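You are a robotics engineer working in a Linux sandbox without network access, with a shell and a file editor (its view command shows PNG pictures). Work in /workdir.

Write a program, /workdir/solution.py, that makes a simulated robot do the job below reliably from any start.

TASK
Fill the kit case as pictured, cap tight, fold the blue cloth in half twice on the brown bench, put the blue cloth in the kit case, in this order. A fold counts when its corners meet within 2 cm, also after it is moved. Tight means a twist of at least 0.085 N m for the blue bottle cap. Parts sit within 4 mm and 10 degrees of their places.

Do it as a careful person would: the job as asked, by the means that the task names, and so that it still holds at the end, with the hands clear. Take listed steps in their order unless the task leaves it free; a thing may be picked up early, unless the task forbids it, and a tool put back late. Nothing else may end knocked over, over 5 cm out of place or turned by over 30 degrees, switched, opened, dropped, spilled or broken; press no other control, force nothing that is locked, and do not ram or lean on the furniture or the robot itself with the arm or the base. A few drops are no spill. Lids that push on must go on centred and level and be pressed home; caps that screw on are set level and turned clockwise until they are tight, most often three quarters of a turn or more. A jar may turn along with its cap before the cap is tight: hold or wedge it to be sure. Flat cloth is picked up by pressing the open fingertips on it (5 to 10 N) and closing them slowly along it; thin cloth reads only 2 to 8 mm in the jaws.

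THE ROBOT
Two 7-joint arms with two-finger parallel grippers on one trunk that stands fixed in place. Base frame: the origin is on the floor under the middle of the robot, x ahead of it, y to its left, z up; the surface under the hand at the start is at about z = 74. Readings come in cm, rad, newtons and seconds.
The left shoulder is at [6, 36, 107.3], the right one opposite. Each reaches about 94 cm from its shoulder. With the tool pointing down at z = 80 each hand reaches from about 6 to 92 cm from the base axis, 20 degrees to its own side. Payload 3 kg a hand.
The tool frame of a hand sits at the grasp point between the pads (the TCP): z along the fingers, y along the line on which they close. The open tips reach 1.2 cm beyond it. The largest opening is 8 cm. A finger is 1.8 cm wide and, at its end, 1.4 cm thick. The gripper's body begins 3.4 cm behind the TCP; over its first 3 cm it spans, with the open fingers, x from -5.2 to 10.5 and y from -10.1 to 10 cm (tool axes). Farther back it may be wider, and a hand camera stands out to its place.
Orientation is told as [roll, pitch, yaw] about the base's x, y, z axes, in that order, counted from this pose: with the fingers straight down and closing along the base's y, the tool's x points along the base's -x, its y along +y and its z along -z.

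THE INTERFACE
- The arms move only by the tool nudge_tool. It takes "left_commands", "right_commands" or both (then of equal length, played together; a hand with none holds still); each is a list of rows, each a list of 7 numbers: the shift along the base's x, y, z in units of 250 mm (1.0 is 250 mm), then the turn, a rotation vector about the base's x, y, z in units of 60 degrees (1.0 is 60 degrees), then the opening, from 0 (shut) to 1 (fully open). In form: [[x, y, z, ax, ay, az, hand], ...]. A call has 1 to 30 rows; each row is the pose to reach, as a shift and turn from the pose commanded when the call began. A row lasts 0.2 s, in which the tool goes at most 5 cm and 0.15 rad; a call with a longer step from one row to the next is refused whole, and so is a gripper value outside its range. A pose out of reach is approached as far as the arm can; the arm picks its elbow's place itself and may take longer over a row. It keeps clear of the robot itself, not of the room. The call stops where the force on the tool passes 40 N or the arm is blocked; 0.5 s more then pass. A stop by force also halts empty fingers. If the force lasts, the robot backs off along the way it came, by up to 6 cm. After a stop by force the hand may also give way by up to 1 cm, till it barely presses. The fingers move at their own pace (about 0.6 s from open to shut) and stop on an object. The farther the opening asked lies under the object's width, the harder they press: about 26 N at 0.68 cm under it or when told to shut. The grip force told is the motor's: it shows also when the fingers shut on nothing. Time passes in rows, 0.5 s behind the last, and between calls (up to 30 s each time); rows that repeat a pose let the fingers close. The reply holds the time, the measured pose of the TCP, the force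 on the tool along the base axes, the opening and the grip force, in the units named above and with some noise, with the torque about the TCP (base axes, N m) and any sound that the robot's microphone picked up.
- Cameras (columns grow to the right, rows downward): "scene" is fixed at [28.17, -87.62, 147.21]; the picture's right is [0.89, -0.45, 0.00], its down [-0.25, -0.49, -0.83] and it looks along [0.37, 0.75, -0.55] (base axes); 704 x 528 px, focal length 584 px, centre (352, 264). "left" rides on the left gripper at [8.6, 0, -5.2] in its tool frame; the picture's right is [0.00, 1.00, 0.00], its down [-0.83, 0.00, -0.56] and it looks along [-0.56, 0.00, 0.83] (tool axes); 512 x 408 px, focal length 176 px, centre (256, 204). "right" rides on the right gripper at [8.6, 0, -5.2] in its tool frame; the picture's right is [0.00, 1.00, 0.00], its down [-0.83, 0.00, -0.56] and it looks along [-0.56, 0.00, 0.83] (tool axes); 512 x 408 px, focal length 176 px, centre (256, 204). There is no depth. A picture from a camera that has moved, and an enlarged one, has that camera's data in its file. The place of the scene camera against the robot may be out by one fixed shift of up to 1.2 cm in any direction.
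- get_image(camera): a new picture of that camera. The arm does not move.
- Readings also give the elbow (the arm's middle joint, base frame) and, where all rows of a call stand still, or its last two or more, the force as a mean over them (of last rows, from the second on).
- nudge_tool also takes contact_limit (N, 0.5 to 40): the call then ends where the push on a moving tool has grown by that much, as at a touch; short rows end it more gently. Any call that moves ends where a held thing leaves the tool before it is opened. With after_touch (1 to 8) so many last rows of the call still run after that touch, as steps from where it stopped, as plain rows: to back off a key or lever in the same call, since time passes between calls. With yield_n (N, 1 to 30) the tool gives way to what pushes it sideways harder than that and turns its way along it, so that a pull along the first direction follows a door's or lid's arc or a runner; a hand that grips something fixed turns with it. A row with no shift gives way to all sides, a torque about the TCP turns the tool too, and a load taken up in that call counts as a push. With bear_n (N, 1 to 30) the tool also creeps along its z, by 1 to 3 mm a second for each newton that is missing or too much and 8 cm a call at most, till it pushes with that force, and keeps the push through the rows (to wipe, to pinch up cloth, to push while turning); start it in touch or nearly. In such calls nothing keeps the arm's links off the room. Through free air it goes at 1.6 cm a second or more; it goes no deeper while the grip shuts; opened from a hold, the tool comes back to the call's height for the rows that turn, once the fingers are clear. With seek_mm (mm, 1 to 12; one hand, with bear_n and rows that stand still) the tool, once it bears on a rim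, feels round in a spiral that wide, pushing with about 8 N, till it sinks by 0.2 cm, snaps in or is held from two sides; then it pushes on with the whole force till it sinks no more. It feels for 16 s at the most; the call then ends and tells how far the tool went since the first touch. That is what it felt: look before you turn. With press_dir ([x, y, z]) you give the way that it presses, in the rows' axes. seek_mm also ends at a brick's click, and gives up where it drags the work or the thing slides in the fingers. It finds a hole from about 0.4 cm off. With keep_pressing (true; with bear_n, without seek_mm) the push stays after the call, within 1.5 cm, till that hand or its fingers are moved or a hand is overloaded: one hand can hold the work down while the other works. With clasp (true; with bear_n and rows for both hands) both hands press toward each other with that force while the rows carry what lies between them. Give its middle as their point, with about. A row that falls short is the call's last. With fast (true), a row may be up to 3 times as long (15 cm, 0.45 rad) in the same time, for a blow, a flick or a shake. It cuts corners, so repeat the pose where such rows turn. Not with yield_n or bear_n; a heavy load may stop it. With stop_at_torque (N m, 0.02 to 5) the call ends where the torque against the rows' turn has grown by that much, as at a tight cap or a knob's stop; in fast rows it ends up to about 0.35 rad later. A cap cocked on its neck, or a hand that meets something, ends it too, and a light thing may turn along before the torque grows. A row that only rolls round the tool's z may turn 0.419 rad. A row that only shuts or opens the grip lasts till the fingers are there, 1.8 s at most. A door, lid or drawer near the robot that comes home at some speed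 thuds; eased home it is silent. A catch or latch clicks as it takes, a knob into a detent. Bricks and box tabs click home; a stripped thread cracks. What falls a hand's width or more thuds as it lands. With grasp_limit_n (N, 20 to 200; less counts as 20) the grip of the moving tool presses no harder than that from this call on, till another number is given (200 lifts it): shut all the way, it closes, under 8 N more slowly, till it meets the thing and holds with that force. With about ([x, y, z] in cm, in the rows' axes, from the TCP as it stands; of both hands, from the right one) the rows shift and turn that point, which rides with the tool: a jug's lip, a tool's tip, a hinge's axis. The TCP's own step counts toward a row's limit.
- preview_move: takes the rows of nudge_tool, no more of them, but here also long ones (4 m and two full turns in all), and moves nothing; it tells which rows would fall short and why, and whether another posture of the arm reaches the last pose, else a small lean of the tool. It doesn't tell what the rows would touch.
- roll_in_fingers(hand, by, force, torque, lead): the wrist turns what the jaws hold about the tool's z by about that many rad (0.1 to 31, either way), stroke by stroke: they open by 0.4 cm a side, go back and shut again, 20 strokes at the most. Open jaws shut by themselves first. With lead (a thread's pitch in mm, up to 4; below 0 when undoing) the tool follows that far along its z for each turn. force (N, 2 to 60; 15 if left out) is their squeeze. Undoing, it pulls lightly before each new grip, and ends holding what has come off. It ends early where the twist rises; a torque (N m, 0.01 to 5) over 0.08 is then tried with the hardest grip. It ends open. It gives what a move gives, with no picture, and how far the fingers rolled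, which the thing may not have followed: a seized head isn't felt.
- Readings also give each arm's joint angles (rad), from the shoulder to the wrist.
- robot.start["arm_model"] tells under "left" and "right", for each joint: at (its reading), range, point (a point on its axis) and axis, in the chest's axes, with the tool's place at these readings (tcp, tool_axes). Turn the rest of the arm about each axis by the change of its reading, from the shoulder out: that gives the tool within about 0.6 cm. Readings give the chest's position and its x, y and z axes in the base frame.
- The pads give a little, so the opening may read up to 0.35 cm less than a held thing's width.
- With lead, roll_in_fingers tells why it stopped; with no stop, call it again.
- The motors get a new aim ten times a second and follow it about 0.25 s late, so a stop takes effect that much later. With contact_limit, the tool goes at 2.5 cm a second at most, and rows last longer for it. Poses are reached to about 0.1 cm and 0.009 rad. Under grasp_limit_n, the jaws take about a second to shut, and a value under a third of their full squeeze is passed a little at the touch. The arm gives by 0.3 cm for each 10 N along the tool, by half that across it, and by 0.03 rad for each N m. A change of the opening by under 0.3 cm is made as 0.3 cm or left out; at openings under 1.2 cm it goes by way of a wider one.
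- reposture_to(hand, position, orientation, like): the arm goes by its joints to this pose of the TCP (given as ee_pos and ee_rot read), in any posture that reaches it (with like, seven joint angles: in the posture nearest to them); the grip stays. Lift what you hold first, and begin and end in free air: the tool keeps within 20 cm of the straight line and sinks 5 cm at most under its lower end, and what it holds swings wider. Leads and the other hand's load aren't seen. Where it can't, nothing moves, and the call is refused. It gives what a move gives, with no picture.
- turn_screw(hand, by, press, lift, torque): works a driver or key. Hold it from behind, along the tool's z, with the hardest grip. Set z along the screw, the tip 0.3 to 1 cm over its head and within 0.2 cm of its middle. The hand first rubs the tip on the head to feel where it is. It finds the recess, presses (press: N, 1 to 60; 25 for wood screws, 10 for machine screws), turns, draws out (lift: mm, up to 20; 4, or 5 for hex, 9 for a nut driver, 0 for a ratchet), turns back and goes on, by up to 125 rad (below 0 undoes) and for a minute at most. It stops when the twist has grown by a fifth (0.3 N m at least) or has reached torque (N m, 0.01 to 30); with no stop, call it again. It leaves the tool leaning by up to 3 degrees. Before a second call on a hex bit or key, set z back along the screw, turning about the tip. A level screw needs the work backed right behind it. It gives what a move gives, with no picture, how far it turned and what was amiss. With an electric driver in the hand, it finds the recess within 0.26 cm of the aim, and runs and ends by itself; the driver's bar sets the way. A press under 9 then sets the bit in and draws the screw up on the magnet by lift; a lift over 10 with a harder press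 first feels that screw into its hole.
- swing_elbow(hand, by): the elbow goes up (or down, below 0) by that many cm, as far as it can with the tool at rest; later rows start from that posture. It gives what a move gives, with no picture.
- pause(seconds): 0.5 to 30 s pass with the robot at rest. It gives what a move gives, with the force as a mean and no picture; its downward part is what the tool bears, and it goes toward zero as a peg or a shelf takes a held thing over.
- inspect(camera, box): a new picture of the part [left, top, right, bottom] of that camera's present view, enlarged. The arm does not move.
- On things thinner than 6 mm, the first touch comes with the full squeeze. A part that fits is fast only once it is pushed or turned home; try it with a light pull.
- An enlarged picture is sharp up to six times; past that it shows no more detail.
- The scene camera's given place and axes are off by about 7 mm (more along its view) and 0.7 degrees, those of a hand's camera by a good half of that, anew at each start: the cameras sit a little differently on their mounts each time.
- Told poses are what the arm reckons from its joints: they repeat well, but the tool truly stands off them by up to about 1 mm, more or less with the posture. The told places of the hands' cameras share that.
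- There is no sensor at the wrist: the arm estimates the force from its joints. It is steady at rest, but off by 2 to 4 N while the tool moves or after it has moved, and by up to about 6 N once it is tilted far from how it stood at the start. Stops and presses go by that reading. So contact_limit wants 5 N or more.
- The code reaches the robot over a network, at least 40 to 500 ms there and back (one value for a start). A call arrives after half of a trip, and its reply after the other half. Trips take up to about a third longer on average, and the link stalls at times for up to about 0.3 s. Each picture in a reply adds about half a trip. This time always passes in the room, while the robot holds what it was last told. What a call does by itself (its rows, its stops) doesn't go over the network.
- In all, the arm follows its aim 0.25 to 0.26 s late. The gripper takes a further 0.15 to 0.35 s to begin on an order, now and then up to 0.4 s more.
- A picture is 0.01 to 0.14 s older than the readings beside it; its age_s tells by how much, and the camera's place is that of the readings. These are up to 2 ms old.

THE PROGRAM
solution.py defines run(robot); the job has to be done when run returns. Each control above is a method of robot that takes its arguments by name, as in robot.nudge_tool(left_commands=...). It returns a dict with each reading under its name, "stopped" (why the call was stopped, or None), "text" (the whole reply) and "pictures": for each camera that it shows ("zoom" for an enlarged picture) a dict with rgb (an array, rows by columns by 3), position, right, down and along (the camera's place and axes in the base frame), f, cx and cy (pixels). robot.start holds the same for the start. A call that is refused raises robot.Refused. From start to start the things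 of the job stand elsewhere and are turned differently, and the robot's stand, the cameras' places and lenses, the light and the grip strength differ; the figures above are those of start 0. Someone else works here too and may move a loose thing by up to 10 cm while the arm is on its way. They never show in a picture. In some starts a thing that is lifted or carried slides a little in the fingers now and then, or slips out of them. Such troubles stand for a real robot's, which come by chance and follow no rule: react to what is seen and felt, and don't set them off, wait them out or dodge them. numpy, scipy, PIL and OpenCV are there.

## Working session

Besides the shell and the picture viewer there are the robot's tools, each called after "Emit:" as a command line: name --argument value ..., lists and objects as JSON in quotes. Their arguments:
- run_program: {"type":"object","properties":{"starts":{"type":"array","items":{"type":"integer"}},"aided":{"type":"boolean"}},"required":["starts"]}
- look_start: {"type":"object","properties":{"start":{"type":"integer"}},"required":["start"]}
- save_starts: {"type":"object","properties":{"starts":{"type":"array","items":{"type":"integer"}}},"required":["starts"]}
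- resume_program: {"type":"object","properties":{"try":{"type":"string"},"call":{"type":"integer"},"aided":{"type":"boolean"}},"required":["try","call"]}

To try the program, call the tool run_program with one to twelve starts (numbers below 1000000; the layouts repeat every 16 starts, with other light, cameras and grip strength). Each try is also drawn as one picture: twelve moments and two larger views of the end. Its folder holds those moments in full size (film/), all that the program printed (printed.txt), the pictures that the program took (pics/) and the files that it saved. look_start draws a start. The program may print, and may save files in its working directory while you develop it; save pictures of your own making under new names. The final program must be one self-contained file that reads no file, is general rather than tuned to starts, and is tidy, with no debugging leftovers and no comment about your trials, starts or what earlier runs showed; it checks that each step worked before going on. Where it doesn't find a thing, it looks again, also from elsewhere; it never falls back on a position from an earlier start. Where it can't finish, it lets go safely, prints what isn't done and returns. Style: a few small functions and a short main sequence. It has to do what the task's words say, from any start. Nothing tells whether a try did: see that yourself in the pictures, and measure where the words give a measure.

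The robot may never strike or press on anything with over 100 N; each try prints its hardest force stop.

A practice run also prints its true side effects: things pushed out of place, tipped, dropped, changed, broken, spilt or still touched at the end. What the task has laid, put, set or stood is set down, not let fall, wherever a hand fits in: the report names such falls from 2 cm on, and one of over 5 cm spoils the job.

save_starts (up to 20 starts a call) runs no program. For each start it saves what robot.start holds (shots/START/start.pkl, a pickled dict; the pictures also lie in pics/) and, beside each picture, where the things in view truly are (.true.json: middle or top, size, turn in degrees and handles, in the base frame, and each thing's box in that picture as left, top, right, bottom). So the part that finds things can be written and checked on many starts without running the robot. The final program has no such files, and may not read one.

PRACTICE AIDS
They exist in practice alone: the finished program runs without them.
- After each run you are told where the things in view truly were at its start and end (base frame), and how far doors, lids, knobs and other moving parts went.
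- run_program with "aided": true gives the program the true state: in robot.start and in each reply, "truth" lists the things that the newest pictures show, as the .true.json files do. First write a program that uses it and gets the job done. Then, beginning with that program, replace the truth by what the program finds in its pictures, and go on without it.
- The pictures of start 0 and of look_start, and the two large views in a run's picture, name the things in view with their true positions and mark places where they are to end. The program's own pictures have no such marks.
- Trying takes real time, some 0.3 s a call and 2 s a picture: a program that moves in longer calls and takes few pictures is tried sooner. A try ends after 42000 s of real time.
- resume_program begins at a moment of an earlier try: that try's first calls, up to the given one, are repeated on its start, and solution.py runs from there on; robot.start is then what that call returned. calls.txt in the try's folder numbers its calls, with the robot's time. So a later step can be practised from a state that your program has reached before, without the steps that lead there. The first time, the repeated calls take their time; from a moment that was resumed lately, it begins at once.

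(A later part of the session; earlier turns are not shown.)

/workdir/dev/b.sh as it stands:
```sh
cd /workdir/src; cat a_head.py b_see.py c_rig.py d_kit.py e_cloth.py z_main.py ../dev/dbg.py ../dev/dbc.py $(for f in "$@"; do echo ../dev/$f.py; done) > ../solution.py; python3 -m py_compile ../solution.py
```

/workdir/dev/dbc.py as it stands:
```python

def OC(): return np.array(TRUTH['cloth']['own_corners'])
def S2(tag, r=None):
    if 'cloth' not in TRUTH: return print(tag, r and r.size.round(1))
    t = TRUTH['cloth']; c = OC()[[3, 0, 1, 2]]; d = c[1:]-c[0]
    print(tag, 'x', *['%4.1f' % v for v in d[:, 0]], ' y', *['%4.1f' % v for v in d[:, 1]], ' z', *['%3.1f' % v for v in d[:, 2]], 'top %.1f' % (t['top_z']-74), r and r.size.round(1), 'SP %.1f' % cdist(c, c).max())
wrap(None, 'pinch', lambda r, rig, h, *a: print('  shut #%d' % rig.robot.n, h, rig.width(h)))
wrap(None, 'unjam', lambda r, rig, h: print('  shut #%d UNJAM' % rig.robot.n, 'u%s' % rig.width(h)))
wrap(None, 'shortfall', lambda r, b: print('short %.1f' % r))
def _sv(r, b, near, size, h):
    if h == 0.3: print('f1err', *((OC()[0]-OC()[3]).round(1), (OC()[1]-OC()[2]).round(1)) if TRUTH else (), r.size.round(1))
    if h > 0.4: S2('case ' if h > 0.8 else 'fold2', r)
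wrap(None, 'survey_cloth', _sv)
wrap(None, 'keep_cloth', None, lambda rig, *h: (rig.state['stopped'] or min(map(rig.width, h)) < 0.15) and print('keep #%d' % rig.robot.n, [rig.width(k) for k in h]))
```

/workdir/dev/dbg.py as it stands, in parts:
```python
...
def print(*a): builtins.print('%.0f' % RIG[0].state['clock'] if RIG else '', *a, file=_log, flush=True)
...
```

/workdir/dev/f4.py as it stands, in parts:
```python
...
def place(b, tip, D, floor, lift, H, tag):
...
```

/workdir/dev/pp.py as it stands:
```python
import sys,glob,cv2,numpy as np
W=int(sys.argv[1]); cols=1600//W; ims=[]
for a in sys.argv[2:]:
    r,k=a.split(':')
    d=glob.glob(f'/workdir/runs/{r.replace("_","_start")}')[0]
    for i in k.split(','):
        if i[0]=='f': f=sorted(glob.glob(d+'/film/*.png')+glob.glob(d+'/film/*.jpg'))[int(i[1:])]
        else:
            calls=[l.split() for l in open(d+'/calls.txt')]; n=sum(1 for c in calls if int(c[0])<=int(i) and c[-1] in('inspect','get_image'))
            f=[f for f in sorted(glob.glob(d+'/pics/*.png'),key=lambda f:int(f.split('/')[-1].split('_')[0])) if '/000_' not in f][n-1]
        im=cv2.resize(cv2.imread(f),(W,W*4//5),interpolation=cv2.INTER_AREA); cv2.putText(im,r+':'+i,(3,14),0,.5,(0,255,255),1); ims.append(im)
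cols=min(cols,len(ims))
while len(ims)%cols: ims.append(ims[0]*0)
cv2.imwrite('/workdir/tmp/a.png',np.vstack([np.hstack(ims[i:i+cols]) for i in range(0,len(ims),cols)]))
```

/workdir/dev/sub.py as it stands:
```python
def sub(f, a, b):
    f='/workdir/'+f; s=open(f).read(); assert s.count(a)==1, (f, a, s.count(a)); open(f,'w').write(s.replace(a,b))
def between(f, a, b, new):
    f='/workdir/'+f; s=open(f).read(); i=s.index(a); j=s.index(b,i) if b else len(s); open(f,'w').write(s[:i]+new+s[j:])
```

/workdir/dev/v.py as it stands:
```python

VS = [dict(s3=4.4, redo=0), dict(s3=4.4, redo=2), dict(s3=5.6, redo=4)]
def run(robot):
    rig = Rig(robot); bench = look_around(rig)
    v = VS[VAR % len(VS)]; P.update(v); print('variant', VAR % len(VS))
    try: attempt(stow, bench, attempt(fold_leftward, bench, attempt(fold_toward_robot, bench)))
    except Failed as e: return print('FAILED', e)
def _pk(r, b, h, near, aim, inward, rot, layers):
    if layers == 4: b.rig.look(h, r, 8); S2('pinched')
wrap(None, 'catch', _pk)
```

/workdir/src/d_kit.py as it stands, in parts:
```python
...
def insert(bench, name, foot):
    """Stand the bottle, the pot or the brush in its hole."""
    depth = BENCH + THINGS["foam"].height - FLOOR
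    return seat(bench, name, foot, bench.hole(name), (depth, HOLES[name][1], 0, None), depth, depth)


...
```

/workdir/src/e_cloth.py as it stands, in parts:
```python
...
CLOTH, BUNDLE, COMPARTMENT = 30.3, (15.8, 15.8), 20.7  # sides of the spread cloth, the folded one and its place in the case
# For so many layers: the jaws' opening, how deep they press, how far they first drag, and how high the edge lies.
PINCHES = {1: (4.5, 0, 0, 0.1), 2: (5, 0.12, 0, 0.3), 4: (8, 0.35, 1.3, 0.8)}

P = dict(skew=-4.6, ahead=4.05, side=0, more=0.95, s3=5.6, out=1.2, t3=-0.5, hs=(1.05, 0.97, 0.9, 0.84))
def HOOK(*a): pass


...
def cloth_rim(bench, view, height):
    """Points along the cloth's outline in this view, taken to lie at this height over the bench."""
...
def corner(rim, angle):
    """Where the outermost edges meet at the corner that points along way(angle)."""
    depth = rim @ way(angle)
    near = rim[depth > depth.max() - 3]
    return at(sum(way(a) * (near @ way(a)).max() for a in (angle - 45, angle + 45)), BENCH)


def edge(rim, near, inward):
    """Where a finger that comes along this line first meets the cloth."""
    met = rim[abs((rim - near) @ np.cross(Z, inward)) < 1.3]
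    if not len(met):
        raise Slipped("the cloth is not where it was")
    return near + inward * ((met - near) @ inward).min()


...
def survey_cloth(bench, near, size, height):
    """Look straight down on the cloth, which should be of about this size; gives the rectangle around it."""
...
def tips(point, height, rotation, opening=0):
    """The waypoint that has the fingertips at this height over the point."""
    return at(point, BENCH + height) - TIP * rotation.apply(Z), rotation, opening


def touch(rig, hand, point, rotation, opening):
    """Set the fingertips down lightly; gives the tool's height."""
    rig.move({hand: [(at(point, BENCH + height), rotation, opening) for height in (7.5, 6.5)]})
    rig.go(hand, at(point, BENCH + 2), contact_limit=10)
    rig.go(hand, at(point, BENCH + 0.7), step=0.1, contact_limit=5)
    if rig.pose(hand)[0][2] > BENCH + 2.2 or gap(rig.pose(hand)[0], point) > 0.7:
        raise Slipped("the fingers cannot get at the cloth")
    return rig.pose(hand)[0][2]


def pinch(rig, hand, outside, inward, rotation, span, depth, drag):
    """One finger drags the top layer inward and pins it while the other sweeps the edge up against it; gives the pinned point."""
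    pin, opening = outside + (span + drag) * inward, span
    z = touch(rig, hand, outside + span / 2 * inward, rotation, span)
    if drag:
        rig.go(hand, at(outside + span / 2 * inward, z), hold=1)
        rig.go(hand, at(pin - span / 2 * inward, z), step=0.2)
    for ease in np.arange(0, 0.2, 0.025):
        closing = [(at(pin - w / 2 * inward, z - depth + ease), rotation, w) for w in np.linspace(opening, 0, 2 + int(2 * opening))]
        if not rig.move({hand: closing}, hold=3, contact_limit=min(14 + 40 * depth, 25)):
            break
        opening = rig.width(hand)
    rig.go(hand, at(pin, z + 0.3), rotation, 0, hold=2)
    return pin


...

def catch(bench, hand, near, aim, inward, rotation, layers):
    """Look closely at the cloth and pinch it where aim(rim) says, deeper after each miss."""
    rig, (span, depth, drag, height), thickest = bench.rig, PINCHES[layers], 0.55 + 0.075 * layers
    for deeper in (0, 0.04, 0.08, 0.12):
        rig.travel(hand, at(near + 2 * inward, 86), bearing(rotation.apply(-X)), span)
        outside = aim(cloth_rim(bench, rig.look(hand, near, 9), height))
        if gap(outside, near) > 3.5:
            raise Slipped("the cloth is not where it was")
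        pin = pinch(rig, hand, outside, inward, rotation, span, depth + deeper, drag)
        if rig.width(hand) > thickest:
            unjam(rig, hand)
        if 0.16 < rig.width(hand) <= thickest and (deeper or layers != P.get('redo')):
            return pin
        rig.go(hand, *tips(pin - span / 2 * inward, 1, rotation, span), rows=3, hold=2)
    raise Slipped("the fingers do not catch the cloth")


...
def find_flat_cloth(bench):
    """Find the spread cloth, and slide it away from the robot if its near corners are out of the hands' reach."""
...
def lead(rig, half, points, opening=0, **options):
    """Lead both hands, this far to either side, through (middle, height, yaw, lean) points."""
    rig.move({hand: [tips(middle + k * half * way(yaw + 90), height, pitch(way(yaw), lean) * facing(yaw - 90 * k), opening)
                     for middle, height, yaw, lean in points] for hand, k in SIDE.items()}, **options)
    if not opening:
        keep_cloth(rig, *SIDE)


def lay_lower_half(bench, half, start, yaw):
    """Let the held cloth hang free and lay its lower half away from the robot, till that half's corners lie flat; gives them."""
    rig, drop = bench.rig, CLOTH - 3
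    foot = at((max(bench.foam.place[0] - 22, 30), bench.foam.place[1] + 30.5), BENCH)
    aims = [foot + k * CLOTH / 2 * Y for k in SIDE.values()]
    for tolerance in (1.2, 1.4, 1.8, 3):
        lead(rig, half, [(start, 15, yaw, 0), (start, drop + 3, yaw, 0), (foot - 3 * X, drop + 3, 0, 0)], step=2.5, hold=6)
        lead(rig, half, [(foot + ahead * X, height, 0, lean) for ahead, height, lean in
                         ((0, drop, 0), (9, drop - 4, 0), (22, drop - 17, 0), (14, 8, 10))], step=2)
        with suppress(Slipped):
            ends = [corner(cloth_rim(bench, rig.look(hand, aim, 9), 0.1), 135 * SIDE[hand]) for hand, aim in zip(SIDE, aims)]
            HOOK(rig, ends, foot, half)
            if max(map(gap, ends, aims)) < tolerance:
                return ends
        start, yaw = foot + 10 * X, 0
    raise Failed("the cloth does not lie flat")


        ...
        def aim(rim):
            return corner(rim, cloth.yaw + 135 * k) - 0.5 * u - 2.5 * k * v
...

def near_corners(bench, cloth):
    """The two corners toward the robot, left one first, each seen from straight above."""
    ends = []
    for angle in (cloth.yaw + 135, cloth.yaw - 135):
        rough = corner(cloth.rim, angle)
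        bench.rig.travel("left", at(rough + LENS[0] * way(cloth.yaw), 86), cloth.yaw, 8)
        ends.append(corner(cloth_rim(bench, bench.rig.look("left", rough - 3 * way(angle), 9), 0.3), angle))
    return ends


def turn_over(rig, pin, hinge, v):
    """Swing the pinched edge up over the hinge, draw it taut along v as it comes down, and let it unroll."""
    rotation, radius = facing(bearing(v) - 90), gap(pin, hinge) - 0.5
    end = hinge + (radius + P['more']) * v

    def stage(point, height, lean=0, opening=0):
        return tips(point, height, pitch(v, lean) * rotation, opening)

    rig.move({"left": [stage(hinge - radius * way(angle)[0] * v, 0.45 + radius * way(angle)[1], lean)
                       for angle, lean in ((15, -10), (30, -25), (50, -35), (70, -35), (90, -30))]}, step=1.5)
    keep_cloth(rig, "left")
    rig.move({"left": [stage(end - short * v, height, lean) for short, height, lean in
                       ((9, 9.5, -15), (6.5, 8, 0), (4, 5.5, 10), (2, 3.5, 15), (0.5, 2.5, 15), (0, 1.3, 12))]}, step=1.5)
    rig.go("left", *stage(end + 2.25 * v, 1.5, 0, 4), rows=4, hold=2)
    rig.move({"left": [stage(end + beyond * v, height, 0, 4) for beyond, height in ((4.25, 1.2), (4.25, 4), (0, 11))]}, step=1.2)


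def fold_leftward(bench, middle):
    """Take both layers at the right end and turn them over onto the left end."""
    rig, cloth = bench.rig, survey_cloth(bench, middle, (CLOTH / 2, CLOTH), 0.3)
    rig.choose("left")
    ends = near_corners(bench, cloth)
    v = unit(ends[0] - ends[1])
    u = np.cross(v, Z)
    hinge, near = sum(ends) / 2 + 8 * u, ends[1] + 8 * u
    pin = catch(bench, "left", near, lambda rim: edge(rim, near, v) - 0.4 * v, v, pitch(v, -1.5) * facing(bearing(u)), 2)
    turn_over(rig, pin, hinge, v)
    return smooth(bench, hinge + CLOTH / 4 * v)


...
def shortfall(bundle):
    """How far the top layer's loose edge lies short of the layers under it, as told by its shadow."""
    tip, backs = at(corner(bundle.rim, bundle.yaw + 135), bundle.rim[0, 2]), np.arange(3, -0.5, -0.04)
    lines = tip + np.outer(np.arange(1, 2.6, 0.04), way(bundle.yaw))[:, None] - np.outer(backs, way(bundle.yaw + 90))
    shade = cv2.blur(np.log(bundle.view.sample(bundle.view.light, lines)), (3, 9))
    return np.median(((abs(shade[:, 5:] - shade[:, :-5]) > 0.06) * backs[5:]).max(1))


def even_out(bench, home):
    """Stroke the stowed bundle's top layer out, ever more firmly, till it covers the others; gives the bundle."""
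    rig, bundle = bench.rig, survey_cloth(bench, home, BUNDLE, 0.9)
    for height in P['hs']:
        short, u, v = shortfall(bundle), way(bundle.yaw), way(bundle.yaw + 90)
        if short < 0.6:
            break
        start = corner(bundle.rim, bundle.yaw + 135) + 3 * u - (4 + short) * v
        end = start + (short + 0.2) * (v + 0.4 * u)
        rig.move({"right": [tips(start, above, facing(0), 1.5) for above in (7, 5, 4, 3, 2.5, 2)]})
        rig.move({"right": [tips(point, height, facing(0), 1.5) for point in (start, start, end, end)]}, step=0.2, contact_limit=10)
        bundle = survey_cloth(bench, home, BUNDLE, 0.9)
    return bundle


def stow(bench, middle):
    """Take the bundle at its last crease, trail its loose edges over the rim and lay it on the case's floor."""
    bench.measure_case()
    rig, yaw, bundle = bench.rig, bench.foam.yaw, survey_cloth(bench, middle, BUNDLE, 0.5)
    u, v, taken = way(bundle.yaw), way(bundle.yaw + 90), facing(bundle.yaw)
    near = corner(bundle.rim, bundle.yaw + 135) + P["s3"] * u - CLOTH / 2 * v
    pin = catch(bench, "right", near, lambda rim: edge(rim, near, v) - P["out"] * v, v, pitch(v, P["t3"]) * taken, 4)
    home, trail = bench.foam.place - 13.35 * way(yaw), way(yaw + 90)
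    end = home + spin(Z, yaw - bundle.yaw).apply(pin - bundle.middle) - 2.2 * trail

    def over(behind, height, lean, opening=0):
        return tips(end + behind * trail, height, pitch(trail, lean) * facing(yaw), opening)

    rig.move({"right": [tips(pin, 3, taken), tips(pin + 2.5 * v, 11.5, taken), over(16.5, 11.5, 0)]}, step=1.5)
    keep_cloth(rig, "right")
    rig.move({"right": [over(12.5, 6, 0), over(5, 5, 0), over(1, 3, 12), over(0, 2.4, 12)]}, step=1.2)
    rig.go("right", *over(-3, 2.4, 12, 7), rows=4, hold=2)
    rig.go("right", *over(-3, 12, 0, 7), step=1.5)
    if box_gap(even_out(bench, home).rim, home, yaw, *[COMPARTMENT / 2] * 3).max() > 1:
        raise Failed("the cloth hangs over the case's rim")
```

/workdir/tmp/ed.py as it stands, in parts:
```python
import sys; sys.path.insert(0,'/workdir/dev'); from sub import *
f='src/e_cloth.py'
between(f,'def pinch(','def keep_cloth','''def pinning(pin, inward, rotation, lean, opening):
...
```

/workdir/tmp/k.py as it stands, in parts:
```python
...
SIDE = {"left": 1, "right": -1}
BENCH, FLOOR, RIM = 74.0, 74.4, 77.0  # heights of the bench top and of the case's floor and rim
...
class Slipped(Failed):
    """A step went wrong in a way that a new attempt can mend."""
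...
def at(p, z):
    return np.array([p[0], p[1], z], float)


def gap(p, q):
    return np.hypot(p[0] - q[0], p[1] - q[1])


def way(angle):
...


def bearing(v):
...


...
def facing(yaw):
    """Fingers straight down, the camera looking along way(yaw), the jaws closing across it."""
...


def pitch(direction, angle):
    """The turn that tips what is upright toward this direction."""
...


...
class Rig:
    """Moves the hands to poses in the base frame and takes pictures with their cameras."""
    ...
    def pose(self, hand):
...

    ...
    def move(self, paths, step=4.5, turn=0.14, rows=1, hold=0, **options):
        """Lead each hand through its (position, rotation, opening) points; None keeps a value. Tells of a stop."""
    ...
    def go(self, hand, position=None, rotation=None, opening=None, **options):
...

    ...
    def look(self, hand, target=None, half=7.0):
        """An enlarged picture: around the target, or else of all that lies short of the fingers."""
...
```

View /workdir/tmp/a.png

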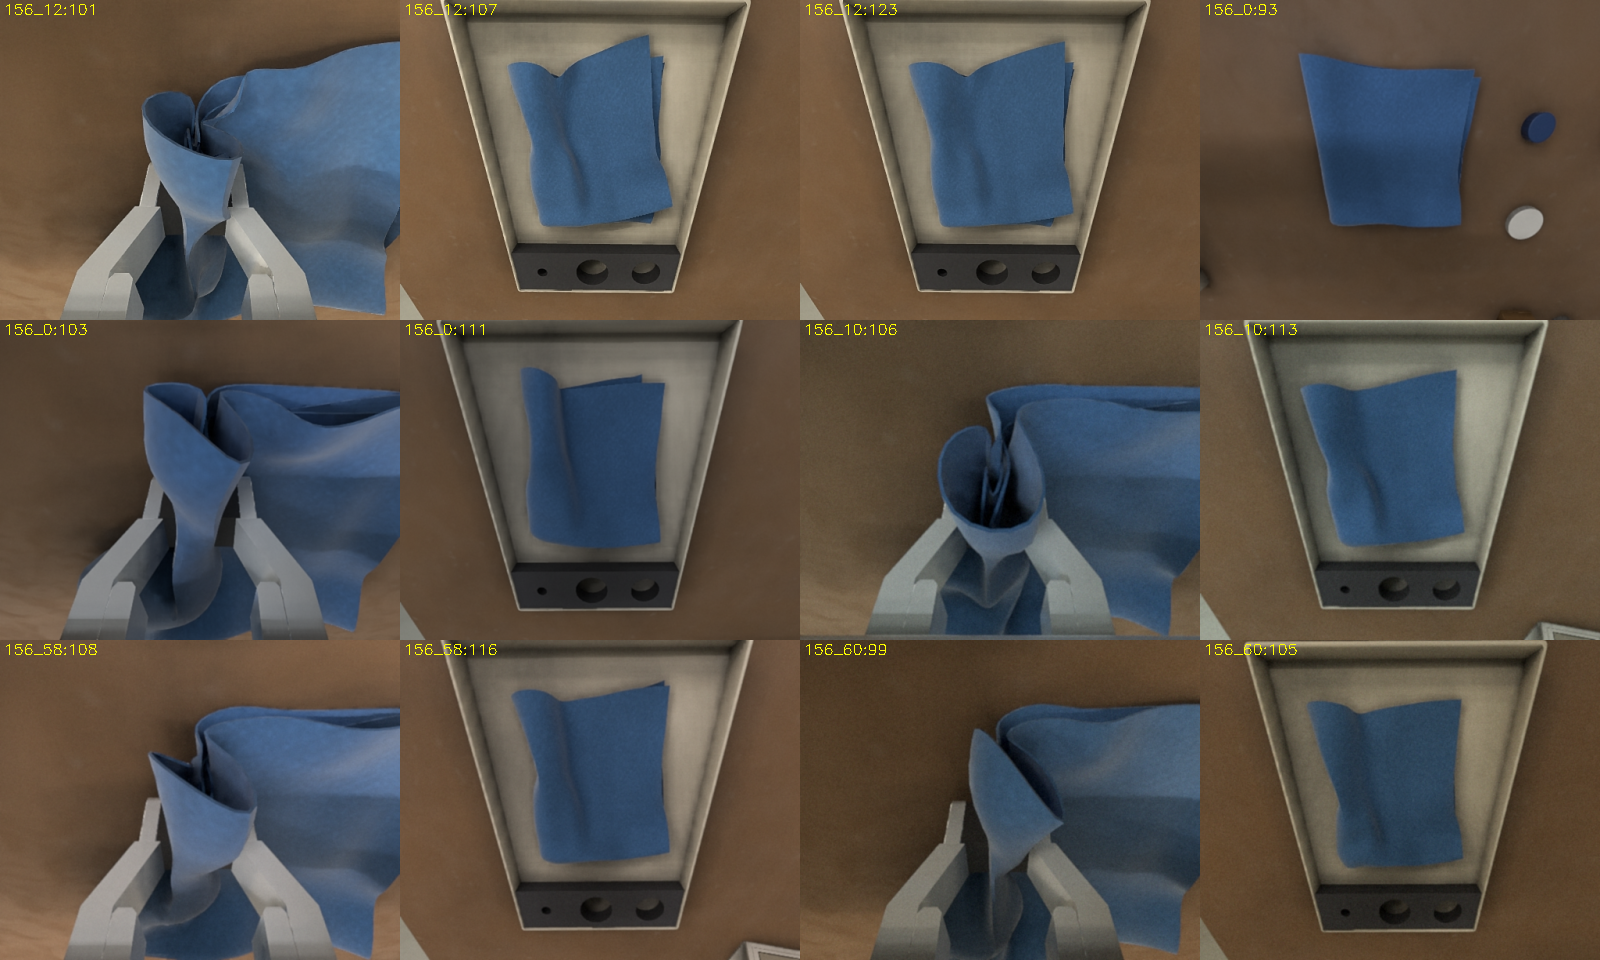

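```bash
cd /workdir; python3 dev/pp.py 400 156_17:72,73,76,80,84,93,f4,f5
```

```text
(no output)
```

View /workdir/tmp/a.png

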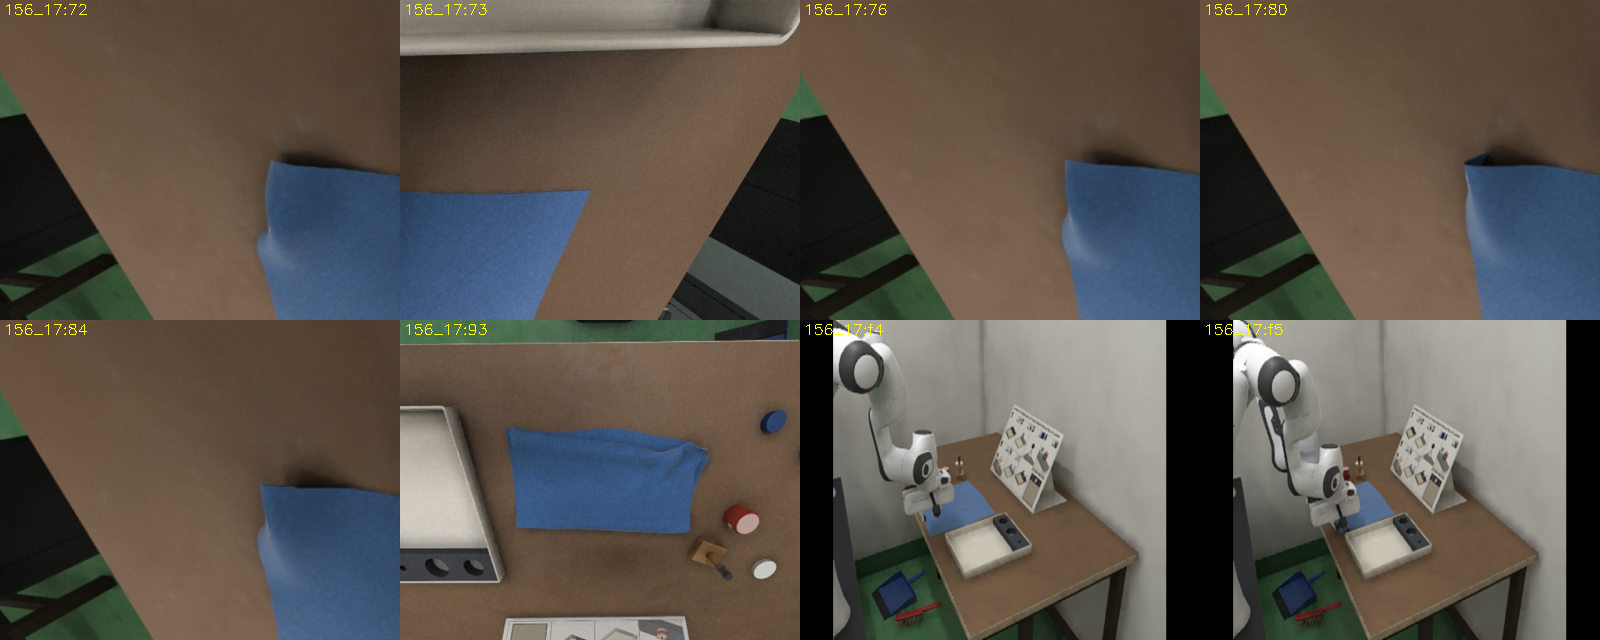

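```bash
cd /workdir; cat > dev/r.py <<'E'

def run(robot):
    rig = Rig(robot); drop = CLOTH - 3; foot = at((52.35, -1.5), BENCH)
    for h in SIDE: rig.aim[h] = (*rig.pose(h), 0)
    half0 = gap(rig.pose('left')[0], rig.pose('right')[0]) / 2; mm = lambda a: ' '.join('%d' % round(10 * x) for x in a)
    T = ((22, -17, 0), (14, 8 - drop, 10))
    for name, dh, step, path in (('base', 0, 2, ((-3, 3, 0), (0, 0, 0), (9, -4, 0))),
            ('long', 0, 2, ((-5, 2.5, 0), (9, -4, 0))),
            ('drag4', 0, 2, ((-5, 3, 0), (-3, 0, 0), (5, -4, 0), (9, -4, 0))),
            ('flat', 0, 2, ((-3, 3, 0), (-2, 1.5, 0), (9, -2, 0))),
            ('fast', 0, 4.5, ((-3, 3, 0), (0, 0, 0), (9, -4, 0))),
            ('fastlong', 0, 4.8, ((-4, 2.5, 0), (9, -3, 0))),
            ('slack', -1, 2, ((-3, 3, 0), (0, 0, 0), (9, -4, 0))),
            ('taut', 0.25, 2, ((-3, 3, 0), (0, 0, 0), (9, -4, 0))),
            ('lean+', 0, 2, ((-3, 3, 30), (0, 0, 30), (9, -4, 30))),
            ('lean-', 0, 2, ((-3, 3, -30), (0, 0, -30), (9, -4, -30))),
            ('base', 0, 2, ((-3, 3, 0), (0, 0, 0), (9, -4, 0)))):
        pts = [(foot + a * X, drop + h, 0, l) for a, h, l in path + T]; half = half0 + dh
        lead(rig, half, [(foot + 10 * X, 15, 0, 0), (foot + 10 * X, drop + 3, 0, 0), pts[0]], step=2.5, hold=6)
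        rig.look('left'); c = OC(); m = (rig.pose('left')[0] + rig.pose('right')[0]) / 2; m[2] = 74
        lead(rig, half, pts[1:], step=step)
        rig.look('left'); d = OC()
        print(name, 'hang', mm(c[3] - m), '|', mm(c[2] - m), 'laid', mm(d[3] - foot - (0, 15.15, 0)), '|', mm(d[2] - foot + (0, 15.15, 0)))
E
sh dev/b.sh r
```

```text
(no output)
```

Emit:
resume_program --try "156_start17" --call 71 --aided true

```text
start 17: the program crashed; ended at 133 s after 0 calls; force stops 0; side effects: silver cloth is still touched; picture: runs/157_start17/film.png
truly, at the start (base frame, cm): silver dip bottle middle [55.4, 30.1, 77.6], turned 78.0 degrees; red polish pot middle [65.5, 22.0, 76.1], turned 85.0 degrees; round brush middle [71.9, 18.4, 79.2], turned 70.0 degrees; blue bottle cap middle [52.2, 22.5, 74.8], turned 43.0 degrees; white pot lid middle [76.3, 31.2, 74.5], turned -166.0 degrees; blue cloth middle [60.6, -1.2, 74.0], its own corners [[44.3, 13.9, 74.1], [45.5, -16.3, 74.1], [75.9, -15.7, 74.1], [74.7, 14.5, 74.1]], 100% lying open; brown bench top [79.0, -2.0, 74.0], turned -90.0 degrees; kit case top [61.0, -32.0, 74.4], turned -90.0 degrees; kit case middle [64.0, -32.0, 75.5], turned -90.0 degrees; brush block middle [71.9, 18.4, 75.2], turned -110.0 degrees; care kit leaflet middle [99.2, -2.7, 87.3], turned -89.0 degrees
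truly, at the end (base frame, cm): silver dip bottle middle [55.4, 30.1, 77.6], turned 78.0 degrees; red polish pot middle [65.5, 22.0, 76.1], turned 85.0 degrees; round brush middle [71.9, 18.4, 79.2], turned 70.0 degrees; blue bottle cap middle [52.2, 22.5, 74.8], turned 43.0 degrees; white pot lid middle [76.3, 31.2, 74.5], turned -166.0 degrees; blue cloth middle [64.2, -0.9, 76.2], its own corners [[66.6, 12.9, 83.6], [66.2, -15.9, 81.9], [52.7, -15.1, 74.1], [57.4, 13.6, 74.1]], 61% lying open; brown bench top [79.0, -2.0, 74.0], turned -90.0 degrees; kit case top [61.0, -32.0, 74.4], turned -90.0 degrees; brush block middle [71.9, 18.4, 75.2], turned -110.0 degrees; kit case middle [64.0, -32.0, 75.5], turned -90.0 degrees; care kit leaflet middle [99.2, -2.7, 87.3], turned -89.0 degrees
Traceback (most recent call last):
  File "solution.py", line 1295, in run
    rig = Rig(robot); drop = CLOTH - 3; foot = at((52.35, -1.5), BENCH)
  File "solution.py", line 1249, in _i
    def _i(s, robot): _init(s, Spy(robot)); RIG.append(s)
                      ~~~~~^^^^^^^^^^^^^^^
  File "solution.py", line 345, in __init__
    self.grey = {hand: neutral(robot.start["pictures"][hand]["rgb"]) for hand in SIDE}
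                               ~~~~~~~~~~~~~~~~~~~~~~~^^^^^^
KeyError: 'left'
```

```bash
cd /workdir; cat runs/157*/log.txt; tail -3 runs/157*/printed.txt
```

```text
    self.grey = {hand: neutral(robot.start["pictures"][hand]["rgb"]) for hand in SIDE}
                               ~~~~~~~~~~~~~~~~~~~~~~~^^^^^^
KeyError: 'left'
```

```bash
cd /workdir; sed -i "s/^    rig = Rig(robot); drop/    robot.start['pictures'] = {h: robot.get_image(camera=h)['pictures'][h] for h in SIDE}\n    rig = Rig(robot); drop/" dev/r.py; sh dev/b.sh r
```

```text
(no output)
```

Emit:
resume_program --try "156_start17" --call 71 --aided true

```text
start 17: the program ran to its end; ended at 247 s after 46 calls; force stops 0; side effects: silver cloth is still touched; picture: runs/158_start17/film.png
truly, at the start (base frame, cm): silver dip bottle middle [55.4, 30.1, 77.6], turned 78.0 degrees; red polish pot middle [65.5, 22.0, 76.1], turned 85.0 degrees; round brush middle [71.9, 18.4, 79.2], turned 70.0 degrees; blue bottle cap middle [52.2, 22.5, 74.8], turned 43.0 degrees; white pot lid middle [76.3, 31.2, 74.5], turned -166.0 degrees; blue cloth middle [60.6, -1.2, 74.0], its own corners [[44.3, 13.9, 74.1], [45.5, -16.3, 74.1], [75.9, -15.7, 74.1], [74.7, 14.5, 74.1]], 100% lying open; brown bench top [79.0, -2.0, 74.0], turned -90.0 degrees; kit case top [61.0, -32.0, 74.4], turned -90.0 degrees; kit case middle [64.0, -32.0, 75.5], turned -90.0 degrees; brush block middle [71.9, 18.4, 75.2], turned -110.0 degrees; care kit leaflet middle [99.2, -2.7, 87.3], turned -89.0 degrees
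truly, at the end (base frame, cm): silver dip bottle middle [55.4, 30.1, 77.6], turned 78.0 degrees; red polish pot middle [65.5, 22.0, 76.1], turned 85.0 degrees; round brush middle [71.9, 18.4, 79.2], turned 70.0 degrees; blue bottle cap middle [52.2, 22.5, 74.8], turned 43.0 degrees; blue cloth middle [64.4, -1.0, 76.2], its own corners [[66.7, 12.8, 83.6], [66.4, -15.8, 82.3], [53.1, -15.4, 74.1], [57.3, 12.5, 74.1]], 63% lying open; brown bench top [79.0, -2.0, 74.0], turned -90.0 degrees; kit case top [61.0, -32.0, 74.4], turned -90.0 degrees; brush block middle [71.9, 18.4, 75.2], turned -110.0 degrees; kit case middle [64.0, -32.0, 75.5], turned -90.0 degrees; care kit leaflet middle [99.2, -2.7, 87.3], turned -89.0 degrees
```

```bash
cd /workdir; cat runs/158*/log.txt; tail -3 runs/158*/printed.txt
```

```text
144 base hang 35 151 56 | -16 -136 29 laid 51 3 1 | 5 17 1
155 long hang 39 151 52 | -13 -136 24 laid 58 -2 1 | 6 17 1
166 drag4 hang 35 148 57 | -18 -135 29 laid 32 13 1 | 10 16 1
176 flat hang 33 151 54 | -17 -136 29 laid 80 0 1 | 28 17 1
185 fast hang 32 150 57 | -17 -135 29 laid 59 -16 1 | 2 15 1
193 fastlong hang 38 141 54 | -15 -136 24 laid 81 -46 1 | 24 11 1
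204 slack hang 39 123 62 | -7 -136 29 laid 61 -26 2 | 1 16 1
215 taut hang 39 131 62 | -8 -137 32 laid 56 -12 1 | 5 16 1
225 lean+ hang 30 133 61 | -22 -138 29 laid 45 -11 1 | 1 15 1
236 lean- hang 53 129 66 | -2 -139 33 laid 58 -10 1 | 18 11 1
247 base hang 34 131 64 | -12 -139 31 laid 49 -12 1 | 8 12 1
```

```bash
cd /workdir; python3 - <<'E'
import glob,numpy as np
G=[]
for f in sorted(glob.glob('runs/15[2-6]*/log.txt')):
    L=open(f).read().split('\n'); k=[i for i,l in enumerate(L) if ' LAY ' in l]
    if not k: continue
    v=np.array(L[k[0]].split()[2:],float); sh=[l.split()[-2][0]+l.split()[-1] for l in L[:k[0]] if ' shut' in l]
    F=[l for l in L if ' F1 ' in l]; G.append(v)
    if len(sh)>2 or abs(v).max()>8 or v[1]-v[3]<-4: print(f[5:-8],v,sh,F and ' '.join(F[0].split()[2:10]+F[0].split()[-8:]))
G=np.array(G); print(len(G),np.sort(G[:,1]-G[:,3]))
E
python3 dev/pp.py 400 156_17:48,55,63 158_17:5
```

```text
153_start10 [6. 2. 1. 3.] ['r0.22', 'l0.0', 'l0.22'] L -2 -4 5 R 1 5 1 held -9 26 -10 | -3 -23 -12
153_start21 [ 5. -1.  2. -1.] ['r0.08', 'r0.23', 'l0.23'] L 2 -7 2 R 5 4 2 held -4 26 -13 | -6 -23 -11
153_start29 [ 4.  3. -3.  4.] ['r0.22', 'l0.0', 'l0.22'] L -1 -4 3 R 3 4 1 held -8 27 -10 | -3 -22 -13
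154_start20 [  4. -19.  18. -19.] ['r0.26', 'l0.21'] L 2 -7 3 R 4 3 8 held -3 25 -13 | -8 -21 -16
155_start12 [ 6.  5. -1.  6.] ['r0.23', 'l0.0', 'l0.23'] L 7 -1 5 R 5 6 1 held -8 26 -10 | -4 -22 -12
156_start17 [13.  4.  3. 13.] ['r0.2', 'l0.15', 'l0.25'] L -15 -8 33 R -1 8 0 held 2 21 5 | -2 -22 -13
48 [-9. -2. -2. -2. -2. -2. -2. -2. -1. -1. -1. -1. -1. -1. -1. -1. -1. -1.
 -1. -1. -1. -1. -1. -1. -1. -1. -1. -1. -1. -1. -1. -1. -1.  0.  0.  0.
  0.  0.  0.  0.  0.  0.  0.  0.  0.  0.  1.  1.]
```

View /workdir/tmp/a.png

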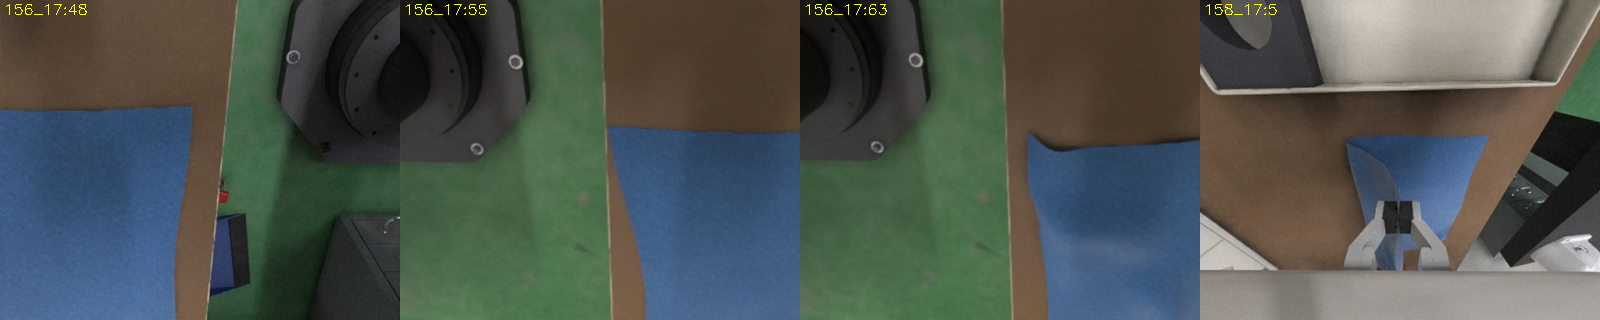

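```bash
cd /workdir; python3 - <<'E'
import sys; sys.path.insert(0,'dev')
from sub import *
f='src/e_cloth.py'
between(f,'def touch','def pinch','''def touch(rig, hand, point, rotation, opening):
    """Set the fingertips down lightly on the cloth that lies at this point; gives the tool's height."""
    rig.move({hand: [(point + height * Z, rotation, opening) for height in (7.5, 6.5)]})
    rig.go(hand, point + 2 * Z, contact_limit=10)
    rig.go(hand, point + 0.7 * Z, step=0.1, contact_limit=5)
    if rig.pose(hand)[0][2] > point[2] + 2.2 or gap(rig.pose(hand)[0], point) > 0.7:
        raise Slipped("the fingers cannot get at the cloth")
    return rig.pose(hand)[0][2]


''')
sub(f,'''def catch(''','''def unroll(rig, hand, pin, outward, rotation):
    """Let go of a pinched edge and brush it out flat."""
    rig.go(hand, *tips(pin + 2.25 * outward, 1.5, rotation, 4), rows=4, hold=2)
    rig.move({hand: [tips(pin + beyond * outward, height, rotation, 4) for beyond, height in ((4.25, 1.2), (4.25, 4), (0, 11))]}, step=1.2)


def catch(''')
sub(f,'''        rig.go(hand, *tips(pin - span / 2 * inward, 1, rotation, span), rows=3, hold=2)
''','''        rig.go(hand, *tips(pin - 0.5 * inward, 1.3, pitch(inward, -12) * rotation), rows=4)
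        unroll(rig, hand, pin - 0.5 * inward, -inward, rotation)
''')
between(f,'''    rig.go("left", *stage(end + 2.25''','''

def fold_leftward''','''    unroll(rig, "left", end, v, rotation)
''')
sub(f,'''    def stage(point, height, lean=0, opening=0):
        return tips(point, height, pitch(v, lean) * rotation, opening)
''','''    def stage(point, height, lean):
        return tips(point, height, pitch(v, lean) * rotation)
''')
between(f,'def lay_lower_half','def near_corners','''def lay_edge(rig, half, place, yaw):
    """Draw the held edge toward the robot, down to this place, and let it unroll."""
    def stages(*points):
        return [(place + ahead * way(yaw), height, yaw, lean) for ahead, height, lean in points]

    lead(rig, half, stages((4, 4.5, 15), (1.5, 2.8, 20), (0, 1.5, 20)), step=1.5)
    lead(rig, half, stages((-2.75, 1.7, 10)), 5, rows=4, hold=2)
    lead(rig, half, stages((-5.5, 1, 0), (-5.5, 5, 0), (-3, 14, 0)), 5, step=1.5)


def lay_lower_half(bench, half, start, yaw):
    """Let the held cloth hang free and lay its lower half down; gives that half's corners, or spreads the cloth out again."""
    rig, drop = bench.rig, CLOTH - 3
    foot = at((max(bench.foam.place[0] - 22, 30), bench.foam.place[1] + 30.5), BENCH)
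    aims = [foot + k * CLOTH / 2 * Y for k in SIDE.values()]

    def stages(*points):
        return [(foot + ahead * X, height, 0, lean) for ahead, height, lean in points]

    lead(rig, half, [(start, 15, yaw, 0), (start, drop + 3, yaw, 0), *stages((-3, drop + 3, 0))], step=2.5, hold=6)
    lead(rig, half, stages((0, drop, 0), (9, drop - 4, 0), (22, drop - 17, 0), (14, 8, 10)), step=2)
    with suppress(Slipped):
        ends = [corner(cloth_rim(bench, rig.look(hand, aim, 9), 0.1), 135 * SIDE[hand]) for hand, aim in zip(SIDE, aims)]
        HOOK(rig, ends, foot, half)
        if gap(*ends) > CLOTH - 0.6 and max(map(gap, ends, aims)) < 3 and not P.pop('spread', 0):
            return ends
    lead(rig, half, stages((10, 15, 0), (10, drop + 3, 0), (24, drop + 3, 0)), step=2.5, hold=6)
    lead(rig, half, stages((24, drop + 1, 0), (16, drop - 4, 0), (4, 8, 10)), step=2)
    lay_edge(rig, half, foot - 3 * X, 0)
    raise Slipped("the cloth does not lie flat")


def fold_toward_robot(bench):
    """Lift the cloth by its near corners, lay its lower half down and draw the upper half back over it."""
    rig, cloth = bench.rig, find_flat_cloth(bench)
    u, v, pins = way(cloth.yaw), way(cloth.yaw + 90), []
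    for hand, k in reversed(SIDE.items()):
        def aim(rim):
            return corner(rim, cloth.yaw + 135 * k) - 0.5 * u - 2.5 * k * v
        pins.append(catch(bench, hand, aim(cloth.rim), aim, u, pitch(u, -0.5) * facing(cloth.yaw - 90 * k), 1))
    half = gap(*pins) / 2
    lead(rig, half, [(sum(pins) / 2, 3, cloth.yaw, 0)], step=2.5)
    ends = lay_lower_half(bench, half, sum(pins) / 2 + 4 * u, cloth.yaw)
    yaw = bearing(ends[0] - ends[1]) - 90 + P['skew']
    lay_edge(rig, half, sum(ends) / 2 + P['ahead'] * way(yaw), yaw)
    return sum(ends) / 2 + CLOTH / 4 * way(yaw)


''')
between(f,'def even_out','def stow','''def even_out(bench, home):
    """Spread the fingers on the stowed bundle till its top layer covers the others; gives the bundle."""
    rig, bundle = bench.rig, survey_cloth(bench, home, BUNDLE, 0.9)
    for k, aside in enumerate(P['asides']):
        u, v = way(bundle.yaw), way(bundle.yaw + 90)
        if shortfall(bundle) < 0.6 and k >= P['blind']:
            break
        point = edge(bundle.rim, at(bundle.middle - aside * u, FLOOR), v) + 4.2 * v
        z = touch(rig, "right", point, facing(bundle.yaw), 4)
        rig.go("right", at(point + 1.25 * v, z + P['ease']), opening=6.5, rows=8, hold=3)
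        bundle = survey_cloth(bench, home, BUNDLE, 0.9)
    return bundle


''')
sub(f,'hs=(1.05, 0.97, 0.9, 0.84)','asides=(4.3, 3.5, 5), blind=0, ease=0')
sub(f,'(8, 0.35, 1.3, 0.8)','(8, 0.35, 0.9, 0.8)')
E
sed -i "s/^VS = .*/VS = [dict(s3=4.4, blind=1), dict(s3=4.4, blind=1, ease=0.08, redo=1), dict(redo=2, spread=1)]/" dev/v.py; sh dev/b.sh u v
```

```text
(no output)
```

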